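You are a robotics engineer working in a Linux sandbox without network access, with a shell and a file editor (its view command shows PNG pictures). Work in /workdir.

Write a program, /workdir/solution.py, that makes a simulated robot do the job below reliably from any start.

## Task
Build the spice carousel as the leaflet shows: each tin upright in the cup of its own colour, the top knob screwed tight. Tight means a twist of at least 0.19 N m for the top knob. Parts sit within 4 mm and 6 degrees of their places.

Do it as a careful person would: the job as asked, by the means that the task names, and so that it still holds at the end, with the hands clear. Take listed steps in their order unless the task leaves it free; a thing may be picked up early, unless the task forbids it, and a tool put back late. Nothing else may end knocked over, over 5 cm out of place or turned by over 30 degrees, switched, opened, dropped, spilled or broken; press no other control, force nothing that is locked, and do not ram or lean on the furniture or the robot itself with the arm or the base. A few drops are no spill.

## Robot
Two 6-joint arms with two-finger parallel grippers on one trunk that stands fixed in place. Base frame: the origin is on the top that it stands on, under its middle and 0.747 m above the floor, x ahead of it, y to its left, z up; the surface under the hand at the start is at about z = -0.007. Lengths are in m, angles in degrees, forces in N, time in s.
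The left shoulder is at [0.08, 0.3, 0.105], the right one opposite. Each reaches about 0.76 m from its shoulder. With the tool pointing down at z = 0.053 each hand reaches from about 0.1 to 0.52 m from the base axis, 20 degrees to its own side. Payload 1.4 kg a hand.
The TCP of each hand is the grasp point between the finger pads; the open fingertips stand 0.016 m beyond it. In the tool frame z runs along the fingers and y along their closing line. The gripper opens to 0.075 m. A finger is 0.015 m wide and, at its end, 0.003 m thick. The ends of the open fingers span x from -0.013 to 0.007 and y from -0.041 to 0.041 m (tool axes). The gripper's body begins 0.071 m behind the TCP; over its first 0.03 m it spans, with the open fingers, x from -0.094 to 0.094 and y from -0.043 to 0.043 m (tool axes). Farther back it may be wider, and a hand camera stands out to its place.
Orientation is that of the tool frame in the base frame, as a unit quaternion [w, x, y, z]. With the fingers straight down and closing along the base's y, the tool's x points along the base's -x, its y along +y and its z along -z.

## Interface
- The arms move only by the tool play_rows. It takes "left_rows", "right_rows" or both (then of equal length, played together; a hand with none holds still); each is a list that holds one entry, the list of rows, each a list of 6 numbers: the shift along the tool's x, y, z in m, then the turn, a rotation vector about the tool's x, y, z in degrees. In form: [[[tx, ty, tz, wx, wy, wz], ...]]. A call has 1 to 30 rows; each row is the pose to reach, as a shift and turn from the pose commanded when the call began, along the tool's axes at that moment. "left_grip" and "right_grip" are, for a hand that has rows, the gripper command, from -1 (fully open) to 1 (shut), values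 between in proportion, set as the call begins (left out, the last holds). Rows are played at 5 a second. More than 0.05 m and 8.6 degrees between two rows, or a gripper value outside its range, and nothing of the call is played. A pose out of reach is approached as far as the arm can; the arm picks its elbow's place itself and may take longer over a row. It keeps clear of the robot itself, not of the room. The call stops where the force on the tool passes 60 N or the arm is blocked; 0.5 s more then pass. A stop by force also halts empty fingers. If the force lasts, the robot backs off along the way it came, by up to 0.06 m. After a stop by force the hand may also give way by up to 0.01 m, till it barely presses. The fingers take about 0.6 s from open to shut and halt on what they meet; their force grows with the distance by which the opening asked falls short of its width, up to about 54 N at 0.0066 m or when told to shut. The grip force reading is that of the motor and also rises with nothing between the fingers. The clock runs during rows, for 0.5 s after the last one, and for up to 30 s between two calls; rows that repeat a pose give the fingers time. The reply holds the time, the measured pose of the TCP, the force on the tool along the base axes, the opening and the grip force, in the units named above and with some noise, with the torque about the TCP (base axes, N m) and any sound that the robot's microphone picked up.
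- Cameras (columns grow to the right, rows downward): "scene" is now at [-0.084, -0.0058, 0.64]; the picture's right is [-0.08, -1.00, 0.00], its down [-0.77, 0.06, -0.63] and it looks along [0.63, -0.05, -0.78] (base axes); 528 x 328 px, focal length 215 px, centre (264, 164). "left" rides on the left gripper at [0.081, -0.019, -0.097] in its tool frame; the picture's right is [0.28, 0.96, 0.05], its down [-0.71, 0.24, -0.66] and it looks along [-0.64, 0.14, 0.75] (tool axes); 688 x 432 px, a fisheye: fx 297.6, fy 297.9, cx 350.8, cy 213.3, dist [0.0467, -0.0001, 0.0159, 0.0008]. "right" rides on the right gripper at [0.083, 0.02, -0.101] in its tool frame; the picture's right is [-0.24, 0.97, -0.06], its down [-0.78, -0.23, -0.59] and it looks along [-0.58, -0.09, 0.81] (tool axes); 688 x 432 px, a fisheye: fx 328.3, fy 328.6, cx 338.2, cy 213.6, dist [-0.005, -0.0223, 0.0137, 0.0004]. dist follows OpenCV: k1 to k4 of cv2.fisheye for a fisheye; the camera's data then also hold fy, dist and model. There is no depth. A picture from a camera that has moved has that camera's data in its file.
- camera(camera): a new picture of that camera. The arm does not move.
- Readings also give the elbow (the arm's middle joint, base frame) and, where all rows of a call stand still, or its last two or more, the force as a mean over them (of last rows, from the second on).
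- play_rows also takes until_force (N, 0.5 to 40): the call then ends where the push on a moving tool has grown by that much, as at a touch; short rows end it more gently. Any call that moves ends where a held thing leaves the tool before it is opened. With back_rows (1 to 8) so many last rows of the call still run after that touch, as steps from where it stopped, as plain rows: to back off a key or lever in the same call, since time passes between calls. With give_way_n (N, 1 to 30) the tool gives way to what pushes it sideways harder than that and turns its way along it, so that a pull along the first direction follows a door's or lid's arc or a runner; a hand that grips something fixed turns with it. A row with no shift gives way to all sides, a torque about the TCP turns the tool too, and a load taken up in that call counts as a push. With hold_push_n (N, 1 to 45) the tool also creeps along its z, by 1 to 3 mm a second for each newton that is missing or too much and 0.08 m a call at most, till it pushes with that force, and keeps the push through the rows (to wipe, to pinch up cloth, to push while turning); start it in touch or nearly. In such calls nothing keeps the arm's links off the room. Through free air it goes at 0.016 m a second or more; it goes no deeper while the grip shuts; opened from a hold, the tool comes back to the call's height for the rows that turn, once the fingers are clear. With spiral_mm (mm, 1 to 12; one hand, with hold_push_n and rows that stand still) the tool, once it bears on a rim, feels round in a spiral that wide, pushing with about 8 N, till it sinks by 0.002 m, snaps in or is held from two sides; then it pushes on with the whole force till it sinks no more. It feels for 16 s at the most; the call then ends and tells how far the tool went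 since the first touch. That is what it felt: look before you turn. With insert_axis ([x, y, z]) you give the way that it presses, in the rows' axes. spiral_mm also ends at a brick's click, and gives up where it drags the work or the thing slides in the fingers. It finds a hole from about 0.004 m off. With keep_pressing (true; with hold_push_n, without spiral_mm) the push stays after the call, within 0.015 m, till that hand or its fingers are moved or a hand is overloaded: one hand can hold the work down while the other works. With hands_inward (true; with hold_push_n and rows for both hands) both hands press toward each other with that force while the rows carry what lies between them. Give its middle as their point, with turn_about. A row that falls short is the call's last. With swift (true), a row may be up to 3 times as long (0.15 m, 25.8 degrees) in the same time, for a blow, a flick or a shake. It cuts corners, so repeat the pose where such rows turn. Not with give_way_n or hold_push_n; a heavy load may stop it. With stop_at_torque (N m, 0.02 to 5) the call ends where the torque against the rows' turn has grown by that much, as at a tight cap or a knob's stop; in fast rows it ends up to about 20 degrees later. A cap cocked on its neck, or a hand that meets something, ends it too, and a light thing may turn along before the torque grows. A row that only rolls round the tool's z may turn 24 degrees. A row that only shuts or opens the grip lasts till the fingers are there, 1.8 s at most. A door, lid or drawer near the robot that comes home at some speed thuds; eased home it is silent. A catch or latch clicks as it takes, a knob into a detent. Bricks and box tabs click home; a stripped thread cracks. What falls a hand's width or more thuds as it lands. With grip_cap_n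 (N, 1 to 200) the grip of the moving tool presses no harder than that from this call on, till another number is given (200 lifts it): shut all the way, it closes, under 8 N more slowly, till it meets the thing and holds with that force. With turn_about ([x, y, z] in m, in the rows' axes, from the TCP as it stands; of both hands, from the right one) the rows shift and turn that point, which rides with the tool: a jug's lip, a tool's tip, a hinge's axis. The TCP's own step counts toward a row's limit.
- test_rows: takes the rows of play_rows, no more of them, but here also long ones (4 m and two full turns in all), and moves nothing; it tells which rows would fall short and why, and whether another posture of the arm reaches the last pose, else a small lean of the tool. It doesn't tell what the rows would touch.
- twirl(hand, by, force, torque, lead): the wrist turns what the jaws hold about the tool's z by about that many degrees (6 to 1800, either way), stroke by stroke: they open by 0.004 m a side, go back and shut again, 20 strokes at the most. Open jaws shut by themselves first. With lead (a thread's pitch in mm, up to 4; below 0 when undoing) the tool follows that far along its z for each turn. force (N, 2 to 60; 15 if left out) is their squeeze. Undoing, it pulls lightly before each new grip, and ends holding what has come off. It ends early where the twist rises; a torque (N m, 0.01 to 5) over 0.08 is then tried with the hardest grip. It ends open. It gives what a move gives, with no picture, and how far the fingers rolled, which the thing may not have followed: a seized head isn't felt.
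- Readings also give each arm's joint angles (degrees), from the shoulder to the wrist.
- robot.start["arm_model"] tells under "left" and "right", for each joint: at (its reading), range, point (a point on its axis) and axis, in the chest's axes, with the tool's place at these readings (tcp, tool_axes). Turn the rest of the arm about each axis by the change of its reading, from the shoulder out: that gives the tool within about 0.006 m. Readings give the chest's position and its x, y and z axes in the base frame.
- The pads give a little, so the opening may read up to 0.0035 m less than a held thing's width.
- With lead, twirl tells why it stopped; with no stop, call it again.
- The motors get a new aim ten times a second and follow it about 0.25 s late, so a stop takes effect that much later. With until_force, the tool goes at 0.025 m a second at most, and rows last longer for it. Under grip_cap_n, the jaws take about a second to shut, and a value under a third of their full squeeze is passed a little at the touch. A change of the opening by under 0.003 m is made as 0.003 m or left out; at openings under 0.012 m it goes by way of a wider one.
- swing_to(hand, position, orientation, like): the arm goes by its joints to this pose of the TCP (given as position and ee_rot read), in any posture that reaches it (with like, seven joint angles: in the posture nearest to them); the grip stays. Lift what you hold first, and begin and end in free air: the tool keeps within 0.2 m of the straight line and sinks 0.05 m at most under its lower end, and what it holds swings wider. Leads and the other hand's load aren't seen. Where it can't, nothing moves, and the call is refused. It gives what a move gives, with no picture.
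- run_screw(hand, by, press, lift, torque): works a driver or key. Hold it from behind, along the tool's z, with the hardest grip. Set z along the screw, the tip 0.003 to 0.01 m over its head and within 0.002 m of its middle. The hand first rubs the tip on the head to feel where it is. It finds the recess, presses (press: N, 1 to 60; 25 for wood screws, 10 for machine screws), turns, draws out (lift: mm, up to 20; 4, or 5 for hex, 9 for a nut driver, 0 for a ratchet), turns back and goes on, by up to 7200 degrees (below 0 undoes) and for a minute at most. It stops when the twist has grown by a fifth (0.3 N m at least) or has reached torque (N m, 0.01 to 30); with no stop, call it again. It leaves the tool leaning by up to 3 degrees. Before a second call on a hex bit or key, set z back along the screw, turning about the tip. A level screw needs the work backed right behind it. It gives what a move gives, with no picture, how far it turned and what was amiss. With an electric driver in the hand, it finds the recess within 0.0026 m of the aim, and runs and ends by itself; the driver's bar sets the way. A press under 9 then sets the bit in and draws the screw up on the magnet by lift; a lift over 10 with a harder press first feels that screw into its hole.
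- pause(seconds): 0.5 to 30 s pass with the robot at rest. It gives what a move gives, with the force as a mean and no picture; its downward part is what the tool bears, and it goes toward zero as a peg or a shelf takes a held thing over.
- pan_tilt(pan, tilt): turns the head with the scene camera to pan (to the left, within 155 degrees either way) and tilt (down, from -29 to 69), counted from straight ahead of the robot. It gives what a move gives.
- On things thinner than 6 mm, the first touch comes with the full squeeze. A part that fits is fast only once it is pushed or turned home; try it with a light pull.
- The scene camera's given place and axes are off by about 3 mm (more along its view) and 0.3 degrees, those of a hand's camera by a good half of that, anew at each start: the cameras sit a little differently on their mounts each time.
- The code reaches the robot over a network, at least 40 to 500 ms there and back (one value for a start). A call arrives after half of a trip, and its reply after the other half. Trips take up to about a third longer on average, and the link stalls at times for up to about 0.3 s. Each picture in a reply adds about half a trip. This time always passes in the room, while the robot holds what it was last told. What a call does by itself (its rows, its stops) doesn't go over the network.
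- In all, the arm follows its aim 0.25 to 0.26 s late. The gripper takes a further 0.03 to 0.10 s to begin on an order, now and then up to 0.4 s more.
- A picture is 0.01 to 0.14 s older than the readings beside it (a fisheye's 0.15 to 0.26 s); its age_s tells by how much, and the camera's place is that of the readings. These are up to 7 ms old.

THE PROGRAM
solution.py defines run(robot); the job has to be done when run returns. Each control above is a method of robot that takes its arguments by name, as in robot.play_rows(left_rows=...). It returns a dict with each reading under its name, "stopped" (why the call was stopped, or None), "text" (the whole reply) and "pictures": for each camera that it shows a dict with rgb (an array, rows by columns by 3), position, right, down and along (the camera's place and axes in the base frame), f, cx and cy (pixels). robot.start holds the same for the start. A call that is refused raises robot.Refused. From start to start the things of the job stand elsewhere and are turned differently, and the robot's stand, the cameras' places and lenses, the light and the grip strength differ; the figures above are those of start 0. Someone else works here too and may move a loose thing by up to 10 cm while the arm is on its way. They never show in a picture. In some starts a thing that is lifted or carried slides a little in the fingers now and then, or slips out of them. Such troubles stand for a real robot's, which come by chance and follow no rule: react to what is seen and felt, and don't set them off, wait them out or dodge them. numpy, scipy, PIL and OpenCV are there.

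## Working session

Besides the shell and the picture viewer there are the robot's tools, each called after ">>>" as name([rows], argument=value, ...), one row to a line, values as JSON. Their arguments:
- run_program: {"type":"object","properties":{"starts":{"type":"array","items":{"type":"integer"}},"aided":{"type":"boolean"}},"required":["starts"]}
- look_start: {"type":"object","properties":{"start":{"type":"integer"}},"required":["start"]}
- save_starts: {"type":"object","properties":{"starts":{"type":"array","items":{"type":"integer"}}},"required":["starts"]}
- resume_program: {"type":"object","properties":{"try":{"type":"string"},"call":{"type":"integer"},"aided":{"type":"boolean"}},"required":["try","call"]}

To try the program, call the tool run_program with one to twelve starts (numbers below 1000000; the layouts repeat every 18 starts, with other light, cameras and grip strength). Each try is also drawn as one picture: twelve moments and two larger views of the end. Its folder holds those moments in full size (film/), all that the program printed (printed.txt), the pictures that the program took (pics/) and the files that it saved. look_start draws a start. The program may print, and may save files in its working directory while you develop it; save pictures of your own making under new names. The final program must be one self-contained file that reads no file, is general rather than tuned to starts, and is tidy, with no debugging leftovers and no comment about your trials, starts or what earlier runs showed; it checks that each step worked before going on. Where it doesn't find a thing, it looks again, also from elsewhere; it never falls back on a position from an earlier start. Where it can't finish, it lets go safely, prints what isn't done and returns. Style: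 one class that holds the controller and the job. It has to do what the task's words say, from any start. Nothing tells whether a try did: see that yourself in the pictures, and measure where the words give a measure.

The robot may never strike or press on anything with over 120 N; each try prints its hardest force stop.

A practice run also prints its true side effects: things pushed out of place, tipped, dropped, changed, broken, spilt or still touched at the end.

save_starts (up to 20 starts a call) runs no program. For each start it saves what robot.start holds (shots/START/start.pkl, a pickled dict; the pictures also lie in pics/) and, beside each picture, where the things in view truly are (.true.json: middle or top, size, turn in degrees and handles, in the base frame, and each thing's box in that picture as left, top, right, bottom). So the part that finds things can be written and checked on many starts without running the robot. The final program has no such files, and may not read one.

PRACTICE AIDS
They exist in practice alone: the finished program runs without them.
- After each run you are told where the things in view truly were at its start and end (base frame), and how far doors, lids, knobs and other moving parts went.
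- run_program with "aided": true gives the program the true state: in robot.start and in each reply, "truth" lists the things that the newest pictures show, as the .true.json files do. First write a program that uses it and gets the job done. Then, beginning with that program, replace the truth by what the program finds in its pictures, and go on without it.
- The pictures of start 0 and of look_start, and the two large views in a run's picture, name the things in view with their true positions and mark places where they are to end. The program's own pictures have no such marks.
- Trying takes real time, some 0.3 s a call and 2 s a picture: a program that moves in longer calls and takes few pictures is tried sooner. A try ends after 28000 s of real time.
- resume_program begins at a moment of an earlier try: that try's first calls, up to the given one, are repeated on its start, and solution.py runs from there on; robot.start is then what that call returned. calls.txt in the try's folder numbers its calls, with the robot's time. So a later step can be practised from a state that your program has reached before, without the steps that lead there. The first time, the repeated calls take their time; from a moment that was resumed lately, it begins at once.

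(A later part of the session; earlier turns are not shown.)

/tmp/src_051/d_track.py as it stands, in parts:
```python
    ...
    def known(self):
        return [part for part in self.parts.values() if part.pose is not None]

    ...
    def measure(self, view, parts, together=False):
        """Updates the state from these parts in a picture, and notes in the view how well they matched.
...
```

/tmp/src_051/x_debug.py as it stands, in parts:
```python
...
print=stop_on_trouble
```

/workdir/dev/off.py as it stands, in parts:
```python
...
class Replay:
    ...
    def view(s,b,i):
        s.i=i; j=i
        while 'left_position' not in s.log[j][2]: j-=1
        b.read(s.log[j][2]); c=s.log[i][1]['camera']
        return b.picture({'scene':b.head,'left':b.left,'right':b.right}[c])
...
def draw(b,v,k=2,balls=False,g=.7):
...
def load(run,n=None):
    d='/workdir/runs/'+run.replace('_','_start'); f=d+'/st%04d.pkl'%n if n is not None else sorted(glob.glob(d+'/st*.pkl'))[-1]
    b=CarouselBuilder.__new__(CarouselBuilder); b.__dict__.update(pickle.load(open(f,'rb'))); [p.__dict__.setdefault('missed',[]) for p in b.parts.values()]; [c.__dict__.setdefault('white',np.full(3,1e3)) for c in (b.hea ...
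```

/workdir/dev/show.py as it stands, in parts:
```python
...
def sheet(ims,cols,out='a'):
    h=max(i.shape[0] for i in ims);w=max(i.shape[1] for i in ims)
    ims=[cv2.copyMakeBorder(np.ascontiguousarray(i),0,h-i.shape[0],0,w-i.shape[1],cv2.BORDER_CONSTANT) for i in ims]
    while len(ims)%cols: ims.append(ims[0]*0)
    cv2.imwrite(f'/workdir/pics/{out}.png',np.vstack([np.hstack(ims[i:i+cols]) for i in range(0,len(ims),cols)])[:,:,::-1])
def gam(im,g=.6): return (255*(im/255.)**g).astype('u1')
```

```bash
cd /workdir && cat src/d_track.py; cat dev/off.py dev/v.py; cat src/x_debug.py mk.sh
```

```text
    # ------------------------------------------------------------ what is known of the parts

    @property
    def size(self):
        return self.state[self.SIZE]

    def known(self):
        return [part for part in self.parts.values() if part.pose is not None]

    def frame_of(self, holder):
        """The pose of the table (None), of an arm's tool or of a part."""
        if holder is None:
            return np.eye(4)
        if holder.name not in self.parts:
            return self.tool(holder)
        if holder.pose is None:
            raise RuntimeError("the %s has been lost" % holder.name)
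        return self.frame_of(holder.holder) @ holder.pose

    def scaled(self, part):
        """Takes a part's nominal shape to where it is."""
        return self.frame_of(part) @ np.diag([self.size] * 3 + [1])

    def place_of(self, part, height=0.0):
        return (self.scaled(part) @ [0, 0, height, 1])[:3]

    def attach(self, part, holder, pose, deviations):
        """Notes that a part has this pose and from now on moves with the holder."""
        part.holder, part.pose = holder, inv(self.frame_of(holder)) @ pose
        self.cov[part.index] = self.cov[:, part.index] = 0
        self.doubt(part, deviations)

    def upright(self, part):
        return self.frame_of(part)[2, 2] > 0.7

    @staticmethod
    def lying(part):
        return part.holder is None and abs(part.pose[2, 2]) < 0.7

    def forget(self, part):
        """Notes that a part is not where it was thought to be."""
        part.missed.append(self.place_of(part) * [1, 1, 0])
        part.pose = part.holder = None

    def doubt(self, part, deviations, about=np.eye(4)):
        """Notes that a part may have shifted and turned by these deviations, in a frame of its own."""
        if self.lying(part):
            deviations = deviations[[2, 0, 1, 5, 3, 4]] + np.array([0, 0, 0, 7, 2, 0]) * DEG
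            about = shift([0, 0, SHAPES[part.kind].height / 2])
        self.cov[part.index, part.index] += adjoint(about) * deviations ** 2 @ adjoint(about).T

    def influence(self, thing):
        """How the state moves a part, an arm's tool or the head, as steps in the table's axes."""
        if thing is not None and thing.name in self.parts:
            result = self.influence(thing.holder)
            result[:, thing.index] = adjoint(self.frame_of(thing))
            return result
        result = np.zeros((6, len(self.state)))
        result[2, self.LIFT] = thing is not None
        if thing is self.head:
            result[:, thing.play] = adjoint(thing.mount)
        elif thing is not None:
            links = self.links(thing, thing.angles)
            joints = np.stack([adjoint(pose)[:, 3 + axis] for pose, (_, axis) in zip(links, LINKS)], 1)
            result[:, thing.errors] = (joints[:, None] * self.error_terms(thing.angles)).reshape(6, -1)
            result[:, thing.root], result[:, thing.play] = adjoint(self.root(thing)), adjoint(links[6])
        return result

    def eye(self, camera):
        if camera is self.head:
            stand = shift([0, 0, self.state[self.LIFT]]) @ camera.mount @ nudge(self.state[camera.play])
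        else:
            stand = self.tool(camera) @ camera.mount
        return stand @ nudge(self.state[camera.lens])

    def relative_influence(self, view, part):
        """How the state moves a part (or the table) against a camera, and changes its size."""
        result = self.influence(part) - self.influence(view.camera)
        result[:, view.camera.lens] = -adjoint(view.pose)
        return np.vstack([result, np.eye(1, len(self.state), self.SIZE)])

    def arm_balls(self, arm, links, opening, load=()):
        """Balls that fill the upper arm, the forearm, the wrist, and the hand with its load."""
        hand = np.vstack([hand_balls(opening, arm.mount[:3, 3])] + [
            np.insert(moved(part.pose, SHAPES[part.kind].shell * self.size), 3, 0, axis=1) for part in load])
        return [np.concatenate([moved(pose, balls[:, :3]), 0 * pose[..., None, 3, 3:] + balls[:, 3:]], -1)
                for pose, balls in ((links[1], UPPER_ARM), (links[2], FOREARM), (links[3], WRIST), (links[6], hand))]

    def robot_balls(self, camera):
        """Balls that cover what the robot hides from a camera."""
        return np.vstack([MAST] + [balls + [0, 0, 0, 0.008 * (camera is self.head)] for arm in self.arms
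                                   for balls in self.arm_balls(arm, self.links(arm, arm.angles), arm.opening)])

    # ------------------------------------------------------------ measuring in pictures

    def picture(self, camera):
        picture = self.robot.camera(camera=camera.name)["pictures"][camera.name]
        if camera is self.head:
            camera.mount, kept = camera_pose(picture), 0
        else:
            camera.angles = joint_angles(inv(camera.shoulder) @ camera_pose(picture) @ inv(camera.mount))
            kept = 0.85 * np.exp(-norm(camera.angles - camera.looked) / (50 * DEG))
            camera.looked = camera.angles
        self.state[camera.play] *= kept
        self.cov[camera.play] *= kept
        self.cov[:, camera.play] *= kept
        self.cov[camera.play, camera.play] += (1 - kept ** 2) * np.diag(self.PLAY ** 2)
        rgb = picture["rgb"].astype(np.float32)
        rows, columns = np.indices(rgb.shape[:2])
        rim = picture["f"] if "dist" in picture else np.inf
        frame = np.hypot(columns - picture["cx"], rows - picture["cy"]) < rim
        view = SimpleNamespace(camera=camera, picture=picture, grain=grain_of(rgb), pose=self.eye(camera),
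                               frame=ndimage.binary_erosion(frame, iterations=4).astype(np.float32), match={},
                               missing=[], balls=self.robot_balls(camera))
        table = grid(np.arange(0.1, 0.52, 0.015), np.arange(-0.34, 0.54, 0.015), [0])
        table = pixels(view, table[self.in_sight(view, table, None)])
        colours = rgb[frame][::17]
        ground = np.median(sample(rgb, table) if len(table) > 30 else colours / 2, axis=0)
        camera.white += greys(colours[(colours.mean(1) > 1.3 * ground.mean()) & (colours.max(1) < 250)])
        balance = np.float32(camera.white.mean() / camera.white)
        view.rgb, view.ground = rgb * balance, ground * balance
        return view

    def in_sight(self, view, points, part):
        """Which of a part's points neither the picture's border, the robot nor another part hides."""
        seen = sample(view.frame, pixels(view, points)) > 0.5
        if not seen.any():
            return seen
        eye = view.pose[:3, 3]
        ray, balls = points - eye, view.balls[:, :3] - eye
        length = norm(ray, axis=1)[:, None]
        along = ray / length @ balls.T
        seen &= ~((along > 0) & (along < length) & ((balls ** 2).sum(1) - along ** 2 < view.balls[:, 3] ** 2)).any(1)
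        for other in self.known():
            if other is not part:
                local = moved(inv(self.scaled(other)), np.vstack([eye, points]))
                seen &= ~behind(local[0], local[1:], SHAPES[other.kind].core, 0.3 * MM)
        return seen

    def edges_of(self, view, part, change=np.eye(4)):
        """The edge points of a part that show after a change of its pose, their tangents, and their share."""
        pose = self.scaled(part)
        points, tangents = outline(SHAPES[part.kind], (inv(change @ pose) @ view.pose)[:3, 3])
        points = moved(pose, points)
        seen = self.in_sight(view, points, part) & (sample(view.frame, pixels(view, moved(change, points))) > 0.5)
        return points[seen], tangents[seen] @ pose[:3, :3].T, seen.mean()

    @staticmethod
    def slopes(view, points, origin):
        """How the pixels of these points move with a step (6) and with the size about the origin (1)."""
        slope = np.stack([pixels(view, points + 1e-5 * axis) - pixels(view, points) for axis in np.eye(3)], -1) / 1e-5
        return np.concatenate([slope, np.cross(points[:, None], slope), slope @ (points - origin)[..., None]], -1)

    def align(self, view, points, tangents, cov):
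        """Searches the likely steps for the one that lays these edges best on the picture's."""
        every = len(points) // 160 + 1
        points, tangents = points[::every], tangents[::every]
        about = shift(points.mean(0))
        values, vectors = np.linalg.eigh(cov[:6, :6])
        root = vectors * np.sqrt(np.maximum(values, 0))
        _, normals = pixels_and_normals(view, points, tangents)
        effect = (normals[..., None] * self.slopes(view, points, points)[..., :6]).sum(1) @ root
        _, reach, ways = np.linalg.svd(effect / np.sqrt(len(points)), full_matrices=False)
        if reach[0] < 0.6:
            return np.eye(4)
        root = adjoint(inv(about)) @ root @ ways.T
        best, blur = np.zeros((1, 6)), np.clip(reach[0] / 3, 1, 3.5)
        count = int(np.clip(60 * np.prod(np.maximum(reach / blur, 1)), 150, 2500))
        for width, blur in ((1e3, blur), (1.5 * blur, blur), (blur, (blur + 1) / 2), (1.2, 1), (0.6, 0.7)):
            noise = self.random.normal(0, np.minimum(width / (reach + 1e-9), 1.5 if width > 100 else 0.4), (count, 6))
            tries = np.vstack([best, best[np.arange(count) % len(best)] + noise])
            poses = about @ nudge(tries @ root.T) @ inv(about)
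            score = agreement(cv2.GaussianBlur(view.grain, (0, 0), blur), *pixels_and_normals(
                view, moved(poses, points), tangents @ poses[:, :3, :3].transpose(0, 2, 1)))
            order = np.argsort(0.004 * (tries ** 2).sum(1) - score.mean(1) * np.sqrt(blur))
            best, count = tries[order[:6]], 150
        return poses[order[0]]

    def fit(self, view, part, common):
        """Fits a part's outline. Gives the match and linear equations for the state, or None if hidden."""
        points, tangents, share = self.edges_of(view, part)
        if share < 0.15 or len(points) < self.FEWEST:
            return None
        influence = self.relative_influence(view, part)
        cov = influence @ self.cov @ influence.T
        if common is None:
            pose = self.align(view, points, tangents, cov)
        else:
            pose = self.align(view, moved(common, points), tangents, np.diag(spread(2, 1, 0, 0) ** 2)) @ common
        points, tangents, share = self.edges_of(view, part, pose)
        if len(points) < 20:
            return None
        origin = self.place_of(part)
        about = adjoint(shift(origin))
        step = np.r_[about @ step_of(shift(-origin) @ pose @ shift(origin)), 0]
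        for reach, tolerance in ((3, 1.2), (2, 0.8), (2, 0.5), (1.5, 0.5)):
            pose = shift(origin) @ nudge(inv(about) @ step[:6])
            now = moved(pose, (points - origin) * (1 + step[6] / self.size))
            at, normals = pixels_and_normals(view, now, tangents @ pose[:3, :3].T)
            offset, trust = nearest_edges(view, at, normals, reach)
            slope = (normals[..., None] * self.slopes(view, now, pose[:3, 3])).sum(1)
            crowd = min(np.median(norm(np.diff(at, axis=0), axis=1)) / 5, 1)
            weight = np.sqrt(trust * crowd) / (1 + (offset / tolerance / 2) ** 2) / self.EDGE_NOISE
            rows, wanted = slope * weight[:, None], (offset + slope @ step) * weight
            step = np.linalg.solve(4 * cov @ rows.T @ rows + np.eye(7), 4 * cov @ rows.T @ wanted)
        basis, rows = np.linalg.qr(rows)
        blur = 0.15 * norm(view.pose[:3, 3] - origin) / view.picture["f"] + 0.05 * MM
        bias = np.r_[[blur] * 3, [blur / SHAPES[part.kind].radius] * 4]
        bias = np.c_[rows[:, :6] @ about, rows[:, 6]] * bias
        return SimpleNamespace(part=part, match=agreement(view.grain, at, normals).mean(), rows=rows @ influence,
                               wanted=basis.T @ wanted, share=share, noise=np.eye(7) + bias @ bias.T)

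    def update(self, fits):
        """The Kalman update. Leaves out the fits that contradict the rest, and gives their parts."""
        odd = []
        while fits:
            rows = np.vstack([fit.rows for fit in fits])
            weight = inv(rows @ self.cov @ rows.T + block_diag(*[fit.noise for fit in fits]))
            pull = weight @ np.concatenate([fit.wanted for fit in fits])
            blocks = [slice(7 * k, 7 * k + 7) for k in range(len(fits))]
            surprise = [pull[block] @ np.linalg.solve(weight[block, block], pull[block]) for block in blocks]
            if max(surprise) < self.SURPRISE:
                gain = self.cov @ rows.T
                self.state += gain @ pull
                self.cov -= gain @ weight @ gain.T
                self.cov = (self.cov + self.cov.T) / 2
                break
            odd.append(fits.pop(int(np.argmax(surprise))).part)
        for part in self.parts.values():
            if part.pose is not None:
                part.pose = part.pose @ nudge(self.state[part.index])
            self.state[part.index] = 0
        return odd

    def measure(self, view, parts, together=False):
        """Updates the state from these parts in a picture, and notes in the view how well they matched.

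        With together, they are first searched for as one rigid group. Tells whether most were seen.
        """
        common = None
        if together:
            points, tangents, _ = zip(*[self.edges_of(view, part) for part in parts])
            if sum(map(len, points)) < self.FEWEST:
                return False
            influence = self.relative_influence(view, parts[0])
            common = self.align(view, np.vstack(points), np.vstack(tangents), influence @ self.cov @ influence.T)
        fits = [fit for fit in (self.fit(view, part, common) for part in parts) if fit]
        good = [fit for fit in fits if fit.match > self.MATCH]
        most = len(good) > 0.6 * len(fits)
        if most or not together:
            view.match.update({fit.part.name: fit.match for fit in fits})
            view.match.update({part.name: 0 for part in self.update(good)})
            view.missing = [fit.part for fit in fits if fit.share > 0.5 and not self.seen(view, fit.part)]
            view.pose, view.balls = self.eye(view.camera), self.robot_balls(view.camera)
        return most

    def seen(self, view, part):
        return view.match.get(part.name, 0) > self.MATCH
import sys,pickle,cv2,glob,time,numpy as np
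sys.path.insert(0,'/workdir/dev')
from show import sheet,gam
np.set_printoptions(suppress=True,linewidth=200,precision=3)
SRC=''.join(open(f).read() for f in sorted(glob.glob('/workdir/src/[a-w]_*.py')))
import os;open('/tmp/sol%d'%os.getpid(),'w').write(SRC);os.rename('/tmp/sol%d'%os.getpid(),'/tmp/sol.py');sys.path.insert(0,'/tmp');sys.dont_write_bytecode=True
import sol as S
from sol import *
class Replay:
    Refused=KeyError
    def __init__(s,run):
        s.d='/workdir/runs/'+run; s.log=pickle.load(open(s.d+'/log.pkl','rb')); s.i=0
        s.cams=[i for i,l in enumerate(s.log) if l[0]=='camera']; s.files=sorted(glob.glob(s.d+'/pics/*.png'),key=lambda f:int(f.split('/')[-1].split('_')[0]))[-len(s.cams):]; s.start=s.get(0) if os.path.exists(s.d+'/pics/000_left.png') else None
    def get(s,i):
        r=dict(s.log[i][2]); r['pictures']={k:{**v,'rgb':cv2.imread(s.files[s.cams.index(i)] if i else f'{s.d}/pics/000_{k}.png')[:,:,::-1]} for k,v in r['pictures'].items()}; return r
    def camera(s,camera): return s.get(s.i)
    def view(s,b,i):
        s.i=i; j=i
        while 'left_position' not in s.log[j][2]: j-=1
        b.read(s.log[j][2]); c=s.log[i][1]['camera']
        return b.picture({'scene':b.head,'left':b.left,'right':b.right}[c])
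    def truth(s,upto=10**9):
        T={}
        for l in s.log[::-1]+s.log[:upto+1]:
            for t in l[2].get('truth') or []: T[short(t['name'])]=t
        T.pop('leaflet',0); return T
def short(n): return {'carousel base':'base','spacer column':'spacer','brass collar':'collar','top knob':'knob'}.get(n,n.replace(' tin',''))
def draw(b,v,k=2,balls=False,g=.7):
    im=cv2.resize(gam(v.rgb,g),None,fx=k,fy=k,interpolation=cv2.INTER_CUBIC)
    for p in b.known():
        P=b.edges_of(v,p)[0]; m=v.match.get(p.name)
        for u in pixels(v,P): cv2.circle(im,tuple((((u+.5)*k-.5)*16).astype(int).tolist()),16,(255,255,0) if m is None else (0,255,255) if m>b.MATCH else (255,0,0),-1,cv2.LINE_AA,4)
    if balls:
        for B in v.balls:
            d=norm(B[:3]-v.pose[:3,3])
            if d>B[3]*1.5: cv2.circle(im,tuple((pixels(v,B[:3])*k).clip(-9999,9999).astype(int).tolist()),int(k*B[3]/d*v.picture['f']),(255,0,255))
    return im
def load(run,n=None):
    d='/workdir/runs/'+run.replace('_','_start'); f=d+'/st%04d.pkl'%n if n is not None else sorted(glob.glob(d+'/st*.pkl'))[-1]
    b=CarouselBuilder.__new__(CarouselBuilder); b.__dict__.update(pickle.load(open(f,'rb'))); [p.__dict__.setdefault('missed',[]) for p in b.parts.values()]; [c.__dict__.setdefault('white',np.full(3,1e3)) for c in (b.head,*b.arms)]; return b
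# v.py run n1 n2 ... : sheet of the n-th camera pictures (optional crop x0,y0,x1,y1,scale)
import sys,glob,cv2
from show import *
a=sys.argv[2:]; crop=[float(x) for x in a.pop().split(',')] if ',' in a[-1] else None
ims=[]
for run in sys.argv[1].split('+'):
  F=sorted([f for f in glob.glob('/workdir/runs/%s/pics/*.png'%run.replace('_','_start')) if '/000_' not in f],key=lambda f:int(f.split('/')[-1].split('_')[0]))
  for n in a:
    im=gam(cv2.imread(F[int(n)-(int(n)>0)])[:,:,::-1],.7)
    if crop: im=cv2.resize(im[int(crop[1]):int(crop[3]),int(crop[0]):int(crop[2])],None,fx=crop[4],fy=crop[4],interpolation=cv2.INTER_CUBIC if crop[4]>1 else cv2.INTER_AREA)
    ims.append(im)
sheet(ims,max(1,min(len(ims),1400//ims[0].shape[1])))

import pickle,sys,time,traceback,os
np.set_printoptions(suppress=True,linewidth=250,precision=3)
def short(n): return {'carousel base':'base','spacer column':'spacer','brass collar':'collar','top knob':'knob'}.get(n,n.replace(' tin',''))
class Rec:
    def __init__(s,r): s.r=r; s.start=r.start; s.Refused=r.Refused; s.log=[('start',{},s.strip(r.start))]; s.T={}; s.t=0
    def strip(s,r): return {**r,'pictures':{k:{a:b for a,b in v.items() if a!='rgb'} for k,v in r.get('pictures',{}).items()}}
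    def __getattr__(s,n):
        def f(**k):
            r=getattr(s.r,n)(**k); s.log.append((n,k,s.strip(r))); s.t=r.get('time',s.t)
            if r.get('truth') is not None: s.T={short(t['name']):t for t in r['truth']}
            if r.get('heard'): print('!! HEARD',r['heard'])
            if r.get('stopped'): print('!! STOP',r['stopped'])
            return r
        return f
def mm(v,d=1): return '('+' '.join('%.*f'%(d,x*1000) for x in np.ravel(v))+')'
def fa(a): return mm(a[:3],0)+mm(a[3:]/DEG/1000,0)
def say(s,*a): print('%4d %4.0f'%(len(s.robot.log)-1,s.robot.t),*a,flush=True)
def terr(s,p):
    t=s.robot.T.get(p.name)
    if t is None or p.pose is None: return ''
    e=s.place_of(p,SHAPES[p.kind].height/2)-[0,0,s.state[1]]-t['centre']
    return 'E'+mm(e)+'t%s'%t['tilt']
def trel(s,p):
    T=s.robot.T; h=s.seat_of(p).holder
    if p.name not in T or h.name not in T: return ''
    c=np.array(T[h.name]['centre'])
    if p.kind=='tin': c=c+turn(2,(T[h.name]['yaw']+(30 if h.name[0]=='l' else 45))*DEG)[:3,:3]@cup_places(h.name)[p.name]*MM*s.size
    return 'TRUE'+mm((T[p.name]['centre']-c)[:2])+'t%s'%T[p.name]['tilt']
def hook(name,pre=None,post=None):
    if not hasattr(CarouselBuilder,name): return
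    f=getattr(CarouselBuilder,name)
    def g(s,*a,**k):
        try: pre and pre(s,*a,**k)
        except Exception as e: print('hook',name,repr(e))
        r=f(s,*a,**k)
        try: post and post(s,r,*a,**k)
        except Exception as e: print('hook',name,repr(e))
        return r
    setattr(CarouselBuilder,name,g)
def save(s):
    if SAVE: pickle.dump({k:v for k,v in s.__dict__.items() if k not in('robot','reply')},open('st%04d.pkl'%(len(s.robot.log)-1),'wb'))
    say(s,'STEP',s.due().name,'size %.3f'%s.size,'cpu %.0f'%time.process_time())
    if s.due().name==UNTIL or UNTIL=='survey' and len(s.robot.log)>10: raise KeyboardInterrupt
def inhand(s,p): return fa(aim_of(inv(p.pose@turn(2,aim_of(inv(p.pose))[3]))))
def m_(s,r,v,parts,together=False):
    if together: say(s,'  together',v.camera.name,parts[0].name,r,'%.2f'%v.match.get(parts[0].name,-1))
    elif any(m<=s.MATCH for m in v.match.values()) and VERB: say(s,'  low',v.camera.name,{k:round(float(m),2) for k,m in v.match.items() if m<=s.MATCH},'of',len(v.match))
def pic(s,v,c): G['v']=v
G={}
hook('step',save); hook('measure',None,m_); hook('picture',None,pic)
hook('pick',lambda s,a,p,aim:say(s,' pick',a.name,p.name,fa(aim)),lambda s,r,a,p,aim:say(s,'  held w',mm(a.opening-s.width_of(p)),'lag',mm(s.lag(a))))
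hook('insert',lambda s,a,p,aim:say(s,' insert',a.name,p.name,fa(aim)))
hook('set_down',lambda s,a,p,*x:say(s,' set_down',a.name,p.name))
hook('inspect',lambda s,a,p,*d:say(s,' inspect',a.name,mm(p,0)),lambda s,r,a,p,*d:say(s,'  base',terr(s,s.base),'size %.3f'%s.size))
hook('find',None,lambda s,r,v:say(s,'  find',v.camera.name,'unknown',[n for n,p in s.parts.items() if p.pose is None]) if G.get('u')!=len(s.known()) and not G.update(u=len(s.known())) else 0)
hook('confirm',lambda s,p:say(s,' confirm',p.name,terr(s,p)),lambda s,r,p:say(s,'  sure',p.sure))
hook('name_tins',lambda s,v:G.update(ix={n:p.index for n,p in s.parts.items()}),lambda s,r,v:[say(s,'  RENAMED',n,terr(s,p)) for n,p in s.parts.items() if p.index!=G['ix'][n]])
hook('review',lambda s,p:say(s,' review',p.name))
hook('spot',None,lambda s,r,a,p,*d:(r and (p.done or p is s.base)) or say(s,'  spot',p.name[:6],'%.2f'%G['v'].match.get(p.name,-1),'#%d'%sum(l[0]=='camera' for l in s.robot.log),terr(s,p),inhand(s,p) if p.holder is a.camera else 'off'+mm(s.place_of(p)-s.seat_of(p).point)+'%.1f'%(norm(s.frame_of(p)[:2,2])/DEG) if p.holder else ''))
hook('creep',lambda s,*a:G.update(n=len(s.robot.log)),lambda s,r,a,*x:[say(s,'  creep',len(s.robot.log)-G['n'],'lag',mm(s.lag(a)),trel(s,p)) for p in s.load_of(a)])
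def h_(s,r,p):
    if p.holder.name in('left','right') and G.get('h')!=len(s.robot.log):
        G['h']=len(s.robot.log); T=s.robot.T
        say(s,'   h',mm(r),'depth',mm(s.seat_of(p).depth-r),'lag',mm(s.lag(p.holder)),'F',s.reply[p.holder.name+'_ft_force'],*[mm(T[k]['centre'],0)+'t%d'%T[k]['tilt'] for k in(p.name,'base') if k in T],*['%s:t%d'%(k,T[k]['tilt']) for k in TINS if k in T and T[k]['tilt']>2 and k!=p.name])
hook('height_over_seat',None,h_)
hook('wiggle',lambda s,a,p,*x:say(s,'   wiggle',mm(x),a.push))
hook('on_thread',None,lambda s,r,a,p:say(s,'  on_thread',r,mm(s.place_of(p)-s.seat_of(p).point-[0,0,s.seat_of(p).depth]),'%.1f'%(norm(s.frame_of(p)[:2,2])/DEG),trel(s,p)))
hook('find_tipped',None,lambda s,r,v,p:say(s,'  tipped',v.camera.name,r,terr(s,p),'%.0f'%(np.arccos(s.frame_of(p)[2,2])/DEG)))
hook('audit',None,lambda s,r:say(s,' audit',[n for n in ORDER if not s.parts[n].done]))
hook('detour',lambda s,a,*x:say(s,'  detour',a.name,fa(a.aim)))
hook('lean_back',None,lambda s,r,a,p:say(s,'  lean',fa(a.aim),mm(r)))
hook('lay_down',lambda s,a,p,g:say(s,' lay_down',a.name,p.name,np.array(g)/DEG))
hook('forget',lambda s,p:say(s,' forget',p.name,mm(s.place_of(p),0)))
hook('twist',None,lambda s,r,a,x:print(r,end=' '))
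hook('glance',None,lambda s,r:r or say(s,'  glance: moved; unknown',[n for n,p in s.parts.items() if p.pose is None]))
def run(robot):
  R=Rec(robot); o=sys.stdout; sys.stdout=open('out.txt','w'); t=time.time()
  try:
    if RESUME:
        s=CarouselBuilder.__new__(CarouselBuilder); s.__dict__.update(pickle.load(open(RESUME,'rb'))); s.robot=R; s.reply=R.start
        for a in s.arms: a.__dict__.setdefault('barred',[]); a.__dict__.setdefault('push',0); s.__dict__.setdefault('twists',[0]); s.__dict__.setdefault('unreached',0)
        CarouselBuilder.rise=lambda s:None; [p.__dict__.setdefault('missed',[]) for p in s.parts.values()]
    else: s=CarouselBuilder(R)
    s.build()
  except KeyboardInterrupt: pass
  except BaseException: traceback.print_exc(file=sys.stdout)
  finally:
    print('END real %.0f sim %.0f cpu %.0f'%(time.time()-t,R.t,time.process_time())); pickle.dump(R.log,open('log.pkl','wb')); sys.stdout.close(); sys.stdout=o
def stop_on_trouble(*a,**k):
    __builtins__['print'](*a,**k) if isinstance(__builtins__,dict) else __builtins__.print(*a,**k)
    if a and a[0]=='Trying again:':
        G['tr']=G.get('tr',0)+(1 if 'not all parts' not in str(a[1]) and 'on the post' not in str(a[1]) else 6)
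        if G['tr']>=TROUBLES: raise KeyboardInterrupt
print=stop_on_trouble
#!/bin/sh
# mk.sh [until-part] [resume-pickle] : debug build
cd /workdir; cat src/[a-x]_*.py > solution.py; printf "UNTIL='%s'\nRESUME='%s'\nSAVE=1\nVERB=${VERB:-0}\nTROUBLES=${TR:-99}\n" "$1" "$2" >> solution.py; python -m py_compile solution.py
```

```bash
cd /workdir && cat src/a_head.py src/b_init.py
```

```text
"""Builds the spice carousel.

One Kalman filter holds the places of all parts, their common size and the errors of arms and
cameras. Every picture updates it by fitting the parts' outlines. All poses are 4 x 4 matrices in
the robot's base axes with z = 0 on the table. An "aim" is a pose of a hand, given as
(x, y, z, yaw, pitch, bank) of the point between its pads; pitch leans the fingers outward.
"""
import re
from types import SimpleNamespace

import cv2
import numpy as np
from numpy.linalg import inv, norm
from scipy import ndimage
from scipy.linalg import block_diag
from scipy.optimize import linear_sum_assignment
from scipy.spatial.transform import Rotation

MM = 0.001
DEG = np.pi / 180


def shift(offset):
    offset = np.asarray(offset, float)
    pose = np.tile(np.eye(4), offset.shape[:-1] + (1, 1))
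    pose[..., :3, 3] = offset
    return pose


def turn(axis, angle):
    pose = np.tile(np.eye(4), np.shape(angle) + (1, 1))
    i, j = (axis + 1) % 3, (axis + 2) % 3
    pose[..., i, i] = pose[..., j, j] = np.cos(angle)
    pose[..., j, i] = np.sin(angle)
    pose[..., i, j] = -np.sin(angle)
    return pose


def nudge(step):
    """The pose of a shift and a rotation vector."""
    pose = shift(step[..., :3])
    pose[..., :3, :3] = Rotation.from_rotvec(step[..., 3:]).as_matrix()
    return pose


def step_of(pose):
    return np.concatenate([pose[..., :3, 3], Rotation.from_matrix(pose[..., :3, :3]).as_rotvec()], -1)


def moved(pose, points):
    return points @ np.swapaxes(pose[..., :3, :3], -1, -2) + pose[..., None, :3, 3]


def adjoint(pose):
    """Takes a small step in the axes of a pose to the same step in the outer axes."""
    axes = pose[:3, :3]
    return np.block([[axes, np.cross(pose[:3, 3], axes.T).T], [np.zeros((3, 3)), axes]])


def wrap(angle):
    return (angle + np.pi) % (2 * np.pi) - np.pi


def ring(count):
    angle = np.arange(count) * 2 * np.pi / count
    return np.c_[np.cos(angle), np.sin(angle), np.zeros(count)]


def grid(*axes):
    return np.stack(np.meshgrid(*axes, indexing="ij"), -1).reshape(-1, len(axes))


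def rounded(corners):
    """A path through five corners, which it cuts a little."""
    path = np.stack([np.interp(np.arange(-2, 51) / 12, range(5), column) for column in corners.T], 1)
    return ndimage.uniform_filter1d(path, 5, axis=0, mode="nearest")


def spread(across, along, tilt, spin):
    """Standard deviations of a pose, from mm and degrees."""
    return np.array([across * MM, across * MM, along * MM, tilt * DEG, tilt * DEG, spin * DEG])


def raised(aim, height):
    """An aim so much higher. Fingers that lean inward straighten on the way, which the wrist needs."""
    aim = aim + np.multiply.outer(height, [0, 0, 1, 0, 0, 0])
    aim[..., 4] *= np.exp(-4.0 * (aim[..., 4] < 0) * height)
    return aim


# ---------------------------------------------------------------- the robot

SHOULDER = np.array([0.06, 0.3, 0.105])
LINKS = [((0, 0, 0), 2), ((0.02, 0, 0), 1), ((0, 0, 0.264), 1), ((0.245, 0, 0.06), 1),
         ((0.074, 0, 0), 2), ((0, 0, 0), 0)]
TOOL = turn(1, 90 * DEG) @ shift([0.044, 0, 0.1663])
PAD = shift([0, 0, 0.008])
FULL_OPENING = 0.075
STIFFNESS = np.array([80, 80, 80, 10, 10, 10])  # of the joints, in N m per radian


def chain(angles):
    """Poses of the six joints and of the tool, from the shoulder."""
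    poses = [np.eye(4)]
    for k, (offset, axis) in enumerate(LINKS):
        poses.append(poses[-1] @ shift(offset) @ turn(axis, angles[..., k]))
    return poses[1:] + [poses[-1] @ TOOL]


def joint_angles(tool):
    """Inverse of chain; NaN where the pose is out of reach."""
    wrist = tool @ inv(TOOL)
    x, y, z = np.moveaxis(wrist[..., :3, 3], -1, 0)
    swing = np.arctan2(y, x)
    axes = turn(2, -swing) @ wrist
    dip = np.arctan2(-axes[..., 2, 0], axes[..., 0, 0])
    out, up = np.hypot(x, y) - 0.02 - 0.074 * np.cos(dip), z + 0.074 * np.sin(dip)
    span, upper, fore = np.hypot(out, up), 0.264, np.hypot(0.245, 0.06)
    with np.errstate(invalid="ignore"):
        lean = np.arctan2(out, up) - np.arccos((upper ** 2 + span ** 2 - fore ** 2) / (2 * upper * span))
    elbow = np.arctan2(0.06, 0.245) - np.arctan2(up - upper * np.cos(lean), out - upper * np.sin(lean)) - lean
    return np.stack([swing, lean, elbow, dip - lean - elbow, np.arcsin(np.clip(axes[..., 1, 0], -1, 1)),
                     np.arctan2(-axes[..., 1, 2], axes[..., 1, 1])], -1)


def tool_pose(aim):
    return (shift(aim[..., :3]) @ turn(2, aim[..., 3]) @ turn(0, aim[..., 5])
            @ turn(1, np.pi - aim[..., 4]) @ inv(PAD))


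def aim_of(tool):
    closing = tool[:3, 1]
    yaw, bank = np.arctan2(-closing[0], closing[1]), np.arcsin(closing[2])
    ahead = (turn(0, -bank) @ turn(2, -yaw) @ tool)[:3, 2]
    return np.r_[(tool @ PAD)[:3, 3], yaw, np.arctan2(ahead[0], -ahead[2]), bank]


def holding(grip, point, yaw):
    """The aims with these yaws that hold a part upright on a point. A grip is an aim in the part's frame."""
    aims = np.tile(grip, np.shape(yaw) + (1,))
    aims[..., :3], aims[..., 3] = point + turn(2, yaw - grip[3])[..., :3, :3] @ grip[:3], yaw
    return aims


def hand_balls(opening, camera):
    """Balls (x, y, z, radius) that fill fingers, gripper body and camera, in the tool frame."""
    balls = []
    for z in (14.5, 10, 5, -1, -8, -16, -25, -35, -46, -59):
        radius = min(1.5 + 0.16 * (14.5 - z), 12)
        far = np.interp(z, (-55, -40, 16), (-94, -55, -6))
        for x in np.linspace(far + radius, 7 - radius, 5):
            balls += [(x, side * (opening / 2 / MM + radius), z, radius) for side in (-1, 1)]
    balls += [(x, y, -87, 17) for x in (-78, -56, -34, -12) for y in (-28, 0, 28)]
    balls += [(-88, y, -77, 8) for y in range(-24, 25, 12)]
    balls += [(-44, 0, z, 35) for z in (-120, -150, -180)]
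    x, y, z = camera / MM
    balls += [(x * share, y * share, -121, 9) for share in (0, 0.2, 0.4, 0.6, 0.8)]
    return np.array(balls + [(x + 9, y, z - 11, 21)]) * MM


FINGER_BALLS = slice(100)
UPPER_ARM = np.array([(0, 0, z, radius) for z, radius in (
    (0, 47), (60, 42), (90, 36), (120, 36), (160, 36), (200, 36), (264, 56))]) * MM
FOREARM = np.array([(0.04, 0, 0.04, 0.055)] + [(x, 0, 0.06, 0.04) for x in np.linspace(0.08, 0.245, 5)])
WRIST = np.array([(0.005, 0, 0, 0.052), (0.074, 0, 0.01, 0.04), (0.03, 0, 0.05, 0.04), (0.074, 0, 0.07, 0.045)])
MAST = np.array([(-0.27 * z, 0, z, 0.04) for z in np.arange(0, 0.6, 0.04)])
# What the robot keeps its hands off: the mast, and the plates under the shoulders.
BODY = np.vstack([MAST[:10], (0, 0, 0, 0.06)] + [(0.06, y, 0.025, 0.047) for y in (-0.372, -0.228, 0.228, 0.372)])
# Foot of the mast, shoulders and their plates as upright cylinders (x, y, radius, height).
STAND = [(0, 0, 0.055, 0.1)] + [
    (0.06, side * y, radius, height) for side in (-1, 1)
    for y, radius, height in ((0.23, 0.05, 0.025), (0.3, 0.044, 0.11), (0.37, 0.05, 0.025))]

# ---------------------------------------------------------------- the parts

# Colours of the parts, in a white-balanced picture where the table has the brightness GROUND.
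GROUND = 90
COLOURS = {
    "paprika": (178, 63, 47), "turmeric": (226, 189, 51), "oregano": (66, 127, 59), "cinnamon": (118, 79, 47),
    "poppy": (57, 98, 177), "garlic": (229, 227, 225), "cumin": (223, 125, 46), "sumac": (105, 75, 156),
    "pepper": (38, 40, 35), "ginger": (226, 140, 173), "base": (27, 30, 29), "ball race": (133, 134, 128),
    "large turntable": (145, 110, 45), "small turntable": (145, 110, 45), "spacer": (95, 72, 49),
    "collar": (173, 149, 64), "knob": (80, 57, 33)}
# Each turntable's cups, anticlockwise from above, and the radius they stand on.
CUPS = {"large turntable": (("paprika", "turmeric", "oregano", "cinnamon", "poppy", "garlic"), 75),
        "small turntable": (("cumin", "sumac", "pepper", "ginger"), 51)}
DISC, CUP_HEIGHT = 6, 11.7
THREAD = 12  # length of the post's thin tip, which ends in a ledge
TINS = CUPS["large turntable"][0] + CUPS["small turntable"][0]


def cup_places(turntable):
    names, radius = CUPS[turntable]
    return dict(zip(names, ring(len(names)) * radius + [0, 0, DISC]))


def turntable_solids(name, radius, height):
    return [((0, 0), [(radius, 0), (radius, DISC)]), ((0, 0), [(14, DISC), (14, height), (5.3, height)])] + [
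        (place[:2], [(25.55, DISC), (25.55, DISC + CUP_HEIGHT)]) for place in cup_places(name).values()]


# Each kind of part as turned solids: (axis, profile of (radius, height)), in mm at the nominal size.
SOLIDS = {
    "base": [((0, 0), [(74.7, 0), (74.7, 12), (68, 13), (30, 17)]), ((0, 0), [(4.9, 18), (4.9, 192.5)]),
             ((0, 0), [(3.6, 192.5), (3.6, 204.5)])],
    "ball race": [((0, 0), [(23.8, 0), (23.8, 11.8), (5.2, 11.8)])],
    "large turntable": turntable_solids("large turntable", 103.8, 36),
    "spacer": [((0, 0), [(14.8, 0), (14.8, 55.6), (5.2, 55.6)])],
    "small turntable": turntable_solids("small turntable", 79.8, 56),
    "collar": [((0, 0), [(11.85, 0), (11.85, 11.7), (5.3, 11.7)])],
    "knob": [((0, 0), [(11.8, 0), (11.8, 18)]),
             ((0, 0), [(10, 11.2), (17.8, 17), (17.8, 28), (15.6, 31.8), (9, 33.3)])],
    "tin": [((0, 0), [(21.7, 0), (21.7, 33.6), (21.7, 54.5)])]}
TALL = "tin", "spacer", "knob"  # the kinds that can lie on their side
# The parts that go on the post, and how high their feet come to lie (mm).
STACK = {"ball race": 18, "large turntable": 30, "spacer": 66, "small turntable": 122, "collar": 178, "knob": 192.5}
# The leaflet's order. Tins go in by opposite pairs, which keeps their turntable level.
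ORDER = ("ball race", "large turntable", "paprika", "cinnamon", "turmeric", "poppy", "oregano", "garlic",
         "spacer", "small turntable", "cumin", "pepper", "sumac", "ginger", "collar", "knob")
# How each kind is held: height of the pads and width there (mm), squeeze (N), pitches to place it with (degrees).
GRIPS = {
    "ball race": (13, 48, 50, (44, 38, 32)), "large turntable": (25, 28, 50, (46, 40, 34)),
    "spacer": (46, 30, 45, (46, 52, 42)), "small turntable": (42, 28, 50, (42, 48, 37)),
    "collar": (12.5, 24, 40, (34, 40, 29)), "knob": (25, 35, 50, (38, 44, 33)),
    "tin": (43, 43.4, 25, (12, 0, 22, 30, 38, 46))}


class CarouselBuilder:
    SIZE, LIFT = 0, 1  # in the state: the parts' common size; the height of the base frame over the table
    PLAY = spread(0.5, 0.5, 0.15, 0.2)  # what the model of an arm's errors leaves over
    SLIP = np.array([MM, 0.3 * MM, MM, 0.6 * DEG, 2.5 * DEG, 0.6 * DEG])  # how a part shifts between the pads
    EDGE_NOISE = 0.35  # pixels
    FEWEST = 24  # edge points that a fit needs
    SURPRISE = 45  # chi-square beyond which a fit is not believed
    MATCH = 0.42  # edge agreement from which a part counts as seen
    FOUND = 0.36  # edge agreement, less colour misfit, from which a lost part counts as found
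    FLEX = 0.5 * MM  # how far each newton of push bends a hand up beyond its readings
    SLACK = 0.014  # how much wider than a part the jaws open
    HOVER = 0.07  # height over its grip from which a hand comes down on a part
    TIGHT = 0.19  # N m
    PITCHES = GRIPS["tin"][3] + (-10, -20, -30, -38, -43, 54)  # with which a part can be taken at all
    YAWS = np.arange(-180, 180, 10) * DEG
    MAP = np.arange(-0.14, 0.9, 0.01), np.arange(-0.85, 1.0, 0.01)  # cells that cover the reach of the arms

    def __init__(self, robot):
        self.robot = robot
        self.random = np.random.default_rng(0)
        self.setbacks, self.searches, self.unreached, self.twists = 0, 0, 0, [0]
        self.state, self.cov = np.zeros(0), np.zeros((0, 0))
        self.add_states([0.045, 0.005])
        self.state[:] = 1, 0.005
        self.head = SimpleNamespace(name="scene", white=np.full(3, 1e3), lens=self.add_states(spread(3, 5, 0.3, 0.3)),
                                    play=self.add_states(self.PLAY))
        self.arms = self.left, self.right = self.new_arm("left", 1), self.new_arm("right", -1)
        self.parts = {name: SimpleNamespace(name=name, kind="tin" if name in TINS else name, pose=None, holder=None,
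                                            done=False, sure=False, by_ends=False, tries=0, missed=[], refuted=[],
                                            index=self.add_states(np.zeros(6)))
                      for name in COLOURS}
        self.base = self.parts["base"]
        self.votes = np.zeros([len(axis) for axis in self.MAP])
        self.table, self.front = self.votes == 0, np.full(len(self.MAP[1]), 9.0)
        self.read(robot.start)
        for arm in self.arms:
            arm.mount = inv(arm.shoulder @ chain(arm.angles)[6]) @ camera_pose(robot.start["pictures"][arm.name])
            arm.looked = arm.angles

    def add_states(self, deviations):
        index = slice(len(self.state), len(self.state) + len(deviations))
        self.state = np.pad(self.state, (0, len(deviations)))
        self.cov = np.pad(self.cov, (0, len(deviations)))
        self.cov[index, index] = np.diag(np.square(deviations))
        return index

    def new_arm(self, name, side):
        errors = [[1, 1, 1.2, 1.5, 1.5, 2.5], [0.3, 0.4, 0.5, 0.7, 0.8, 0.5], [0, 0.05, 0.08, 0.3, 0, 0]]
        return SimpleNamespace(
            name=name, side=side, aligned=False, parked=False, post_seen_at=np.zeros(3), barred=[],
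            shoulder=shift(SHOULDER * [1, side, 1]), white=np.full(3, 1e3),
            limits=np.array([[-145, -88, -66, -88, -88, -118], [145, 118, 85, 88, 88, 118]]) * DEG,
            root=self.add_states(spread(3, 3, 0.9, 0)), errors=self.add_states(np.ravel(errors) * DEG),
            lens=self.add_states(spread(1.5, 2, 0.2, 0.2)), play=self.add_states(self.PLAY))
```

```bash
cd /workdir/dev && export OMP_NUM_THREADS=1 && cat > p165.py <<'E'
from off import *
R=Replay('051_start165'); b=load('051_165',304); b.robot=R
ims=[]
for c in (314,316):
    print(R.log[c][0],R.log[c][1])
    v=R.view(b,c); b.measure(v,b.known()); print({k:round(float(m),2) for k,m in v.match.items()})
    ims+=[gam(v.rgb,.7),draw(b,v,1)]
sheet(ims,2)
E
python p165.py; cat ../src/a_shapes.py
```

```text
camera {'camera': 'left'}
{'poppy': 0.53, 'garlic': 0.48, 'cumin': 0.59, 'ginger': 0.81, 'spacer': 0.77}
camera {'camera': 'left'}
{'poppy': 0.38, 'garlic': 0.55, 'cumin': 0.55, 'ginger': 0.68, 'spacer': 0.76}


def edge_model(solids):
    """Points on all rims (place, tangent, normals of both faces) and on all flanks of these solids."""
    rims, flanks = [], []
    for axis, profile in solids:
        profile = np.array(profile, float)
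        faces = np.diff(np.vstack([(0, profile[0, 1]), profile, (0, profile[-1, 1])]), axis=0)
        normals = faces[:, ::-1] * [1, -1] / norm(faces, axis=1)[:, None]
        for k, (radius, z) in enumerate(profile):
            bend = normals[k] @ normals[k + 1]
            for out in ring(int(np.clip(1.7 * radius, 16, 64))):
                rims.append([*(out * radius + [*axis, z]) * MM, -out[1], out[0], 0, not 0.3 < bend < 0.9999,
                             *out[:2] * normals[k, 0], normals[k, 1], *out[:2] * normals[k + 1, 0], normals[k + 1, 1]])
            if k and profile[k - 1, 0] == radius:
                heights = np.linspace(profile[k - 1, 1], z, min(int(faces[k, 1] / 3), 30) + 1)[1:-1]
                flanks += [(*axis, height, side * radius) for height in heights for side in (-1, 1)]
    return np.array(rims), np.array(flanks) * MM


def cylinders(solids, inner):
    """The cylinders (x, y, radius, foot, top) inside or around these solids."""
    result = []
    for axis, profile in solids:
        widest = max(radius for radius, _ in profile)
        heights = [z for radius, z in profile if radius == widest or not inner]
        result.append((*axis, widest, min(heights), max(heights)))
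    return np.array(result) * MM


def shape_of(solids):
    rims, flanks = edge_model(solids)
    hull = cylinders(solids, False)
    shell = np.vstack([ring(int(r / 0.002) + 3) * r + [x, y, z] for x, y, radius, foot, top in hull
                       for r in np.arange(radius, 0, -0.018) for z in (foot, top)])
    return SimpleNamespace(rims=rims, flanks=flanks, core=cylinders(solids, True), hull=hull, shell=shell,
                           radius=hull[:, 2].max(), height=hull[:, 4].max())


SHAPES = {kind: shape_of(solids) for kind, solids in SOLIDS.items()}
ROUND_SHAPES = {kind: shape_of(solids[:2]) for kind, solids in SOLIDS.items()}


def stances(shape, size):
    """The poses in which a part can rest on the origin: upright, upside down, or lying any way round."""
    middle = shift([0, 0, -shape.height * size / 2])
    lying = shift([0, 0, shape.radius * size]) @ turn(2, np.arange(0, 360, 12) * DEG) @ turn(1, 90 * DEG) @ middle
    return [np.eye(4), inv(middle) @ turn(1, np.pi) @ middle, *lying]


def colour_patch(shape, eye, upright):
    """Points of a part that show its colour to an eye: on its top, or else high on its flank."""
    top = shape.core[shape.core[:, 2].argmax(), 4]
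    if upright:
        return ring(12) * 0.68 * shape.radius + [0, 0, top]
    return moved(turn(2, np.arctan2(eye[1], eye[0])), ring(12)[:, ::-1] * 0.12 * top + [shape.radius, 0, 0.82 * top])


def behind(eye, points, solids, slack):
    """Which points these cylinders, grown by the slack, hide from the eye."""
    ray = (points - eye)[:, None]
    start = eye[:2] - solids[:, :2]
    a, b = (ray[..., :2] ** 2).sum(-1) + 1e-12, (ray[..., :2] * start).sum(-1)
    half = np.sqrt(np.maximum(b ** 2 - a * ((start ** 2).sum(-1) - (solids[:, 2] + slack) ** 2), 0))
    ends = [(z - eye[2]) / (ray[..., 2] + 1e-12) for z in (solids[:, 3] - slack, solids[:, 4] + slack)]
    enter = np.maximum(np.maximum((-b - half) / a, np.minimum(*ends)), 0)
    leave = np.minimum(np.minimum((-b + half) / a, np.maximum(*ends)), 1)
    return (enter < leave).any(1)


def outline(shape, eye):
    """Points and tangents of the edges that a part shows to an eye, in the part's own frame."""
    rims, flanks = shape.rims, shape.flanks
    sight = eye - rims[:, :3]
    sight /= norm(sight, axis=1)[:, None]
    lower, upper = (sight * rims[:, 7:10]).sum(1), (sight * rims[:, 10:13]).sum(1)
    rims = rims[(lower * upper < 0) | (rims[:, 6] > 0) & (lower > 0.15) & (upper > 0.15)]
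    sight = eye[:2] - flanks[:, :2]
    radius = abs(flanks[:, 3])
    angle = (np.arctan2(sight[:, 1], sight[:, 0])
             + np.sign(flanks[:, 3]) * np.arccos(np.minimum(radius / norm(sight, axis=1), 1)))
    sides = flanks[:, :3] + radius[:, None] * np.c_[np.cos(angle), np.sin(angle), 0 * angle]
    sides = sides[norm(sight, axis=1) > radius + 0.15 * abs(eye[2])]
    points = np.vstack([rims[:, :3], sides])
    tangents = np.vstack([rims[:, 3:6], np.tile([0, 0, 1], (len(sides), 1))])
    seen = ~behind(eye, points, shape.core, -0.5 * MM)
    return points[seen], tangents[seen]


# ---------------------------------------------------------------- pictures


def camera_pose(picture):
    pose = shift(picture["position"])
    pose[:3, :3] = Rotation.from_matrix(np.c_[picture["right"], picture["down"], picture["along"]]).as_matrix()
    return pose


def pixels(view, points):
    picture = view.picture
    local = (points - view.pose[:3, 3]) @ view.pose[:3, :3]
    if "dist" in picture:
        off = np.hypot(local[..., 0], local[..., 1]) + 1e-12
        angle = np.arctan2(off, local[..., 2])
        scale = angle * np.polyval([*picture["dist"][::-1], 1], np.minimum(angle ** 2, 2)) / off
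    else:
        scale = 1 / np.maximum(local[..., 2], 1e-3)
    focal = picture["f"], picture.get("fy", picture["f"])
    return local[..., :2] * scale[..., None] * focal + (picture["cx"] - 0.5, picture["cy"] - 0.5)


def pixels_and_normals(view, points, tangents):
    at = pixels(view, points)
    along = pixels(view, points + 0.1 * MM * tangents) - at
    return at, along[..., ::-1] * [1, -1] / (norm(along, axis=-1, keepdims=True) + 1e-12)


def sample(image, at):
    """Values of an image at these pixels, zero outside."""
    flat = at.reshape(-1, 2).astype(np.float32)
    rows = np.pad(flat, ((0, 512 - len(flat) % 512), (0, 0))).reshape(-1, 512, 2)
    values = cv2.remap(image, rows, None, cv2.INTER_LINEAR)
    return values.reshape((-1,) + image.shape[2:])[:len(flat)].reshape(at.shape[:-1] + image.shape[2:])


def grain_of(rgb):
    """The direction of the edge at each pixel, as a doubled angle, of length 0 (none) to 1 (clear)."""
    image = cv2.GaussianBlur(np.log(rgb + 30), (0, 0), 0.7)
    dx, dy = cv2.Scharr(image, -1, 1, 0) / 32, cv2.Scharr(image, -1, 0, 1) / 32
    strength = (dx ** 2 + dy ** 2).sum(2)
    floor = 5 * np.median(strength) + 0.015 ** 2
    return np.dstack([(dx ** 2 - dy ** 2).sum(2), 2 * (dx * dy).sum(2)]) / (strength + floor)[..., None]


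def agreement(grain, at, normals):
    """1 where the picture has an edge with this normal, about 0 in clutter or on plain ground."""
    found = sample(grain, at)
    nx, ny = normals[..., 0], normals[..., 1]
    return found[..., 0] * (nx ** 2 - ny ** 2) + found[..., 1] * 2 * nx * ny


def nearest_edges(view, at, normals, reach):
    """How far along each normal the picture's edge lies, and how much it can be trusted."""
    offsets = np.arange(-reach - 1.5, reach + 1.6, 0.5)
    line = at[:, None] + offsets[:, None] * normals[:, None]
    aside = normals[:, None, ::-1] * [1, -1]
    values = sum(sample(view.rgb, line + k * aside) for k in (-1, 0, 1)) / 3
    contrast, offsets = norm(values[:, 4:] - values[:, :-4], axis=2), offsets[3:-3]
    before, middle, after = contrast[:, :-2], contrast[:, 1:-1], contrast[:, 2:]
    peaks = middle * (middle >= before) * (middle > after)
    best = np.arange(len(at)), (np.sqrt(peaks) * np.exp(-(offsets / reach) ** 2)).argmax(1)
    bulge = np.maximum(2 * middle[best] - before[best] - after[best], 1e-6)
    offset = offsets[best[1]] + np.clip(0.25 * (after[best] - before[best]) / bulge, -0.25, 0.25)
    trust = np.maximum(agreement(view.grain, at + offset[:, None] * normals, normals), 0) ** 2
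    return offset, trust * peaks[best] / (peaks[best] + 15)


def tint(rgb, ground):
    """Two coordinates of hue and saturation, and the brightness against the table's."""
    rgb = np.asarray(rgb) + 6.0
    red, green, blue = np.moveaxis(rgb / rgb.sum(-1, keepdims=True), -1, 0)
    return np.stack([red - green, (red + green - 2 * blue) / 3 ** 0.5, np.log(rgb.mean(-1) / (ground + 6))], -1)


def greys(colours):
    """The sum of the colours that are nearly grey, which has the cast of light and camera."""
    hues, cast = tint(colours, GROUND)[:, :2], np.zeros(2)
    for _ in range(5):
        weights = np.exp(-(norm(hues - cast, axis=1) / 0.06) ** 2)
        cast = weights @ hues / (weights.sum() + 1)
    return weights @ colours


def colour_misfit(view, rgb, name):
    """How many standard deviations these colours lie from the colour of a part."""
    wanted = tint(COLOURS[name], GROUND)
    error = (tint(rgb, view.ground.mean()) - wanted) @ turn(2, np.arctan2(wanted[1], wanted[0]))[:3, :3]
    scatter = norm(wanted[:2]) * np.array([0.28, 0.06]) + 0.02 + 2 / np.mean(COLOURS[name])
    return norm(error / [*scatter, 0.3], axis=-1)
```

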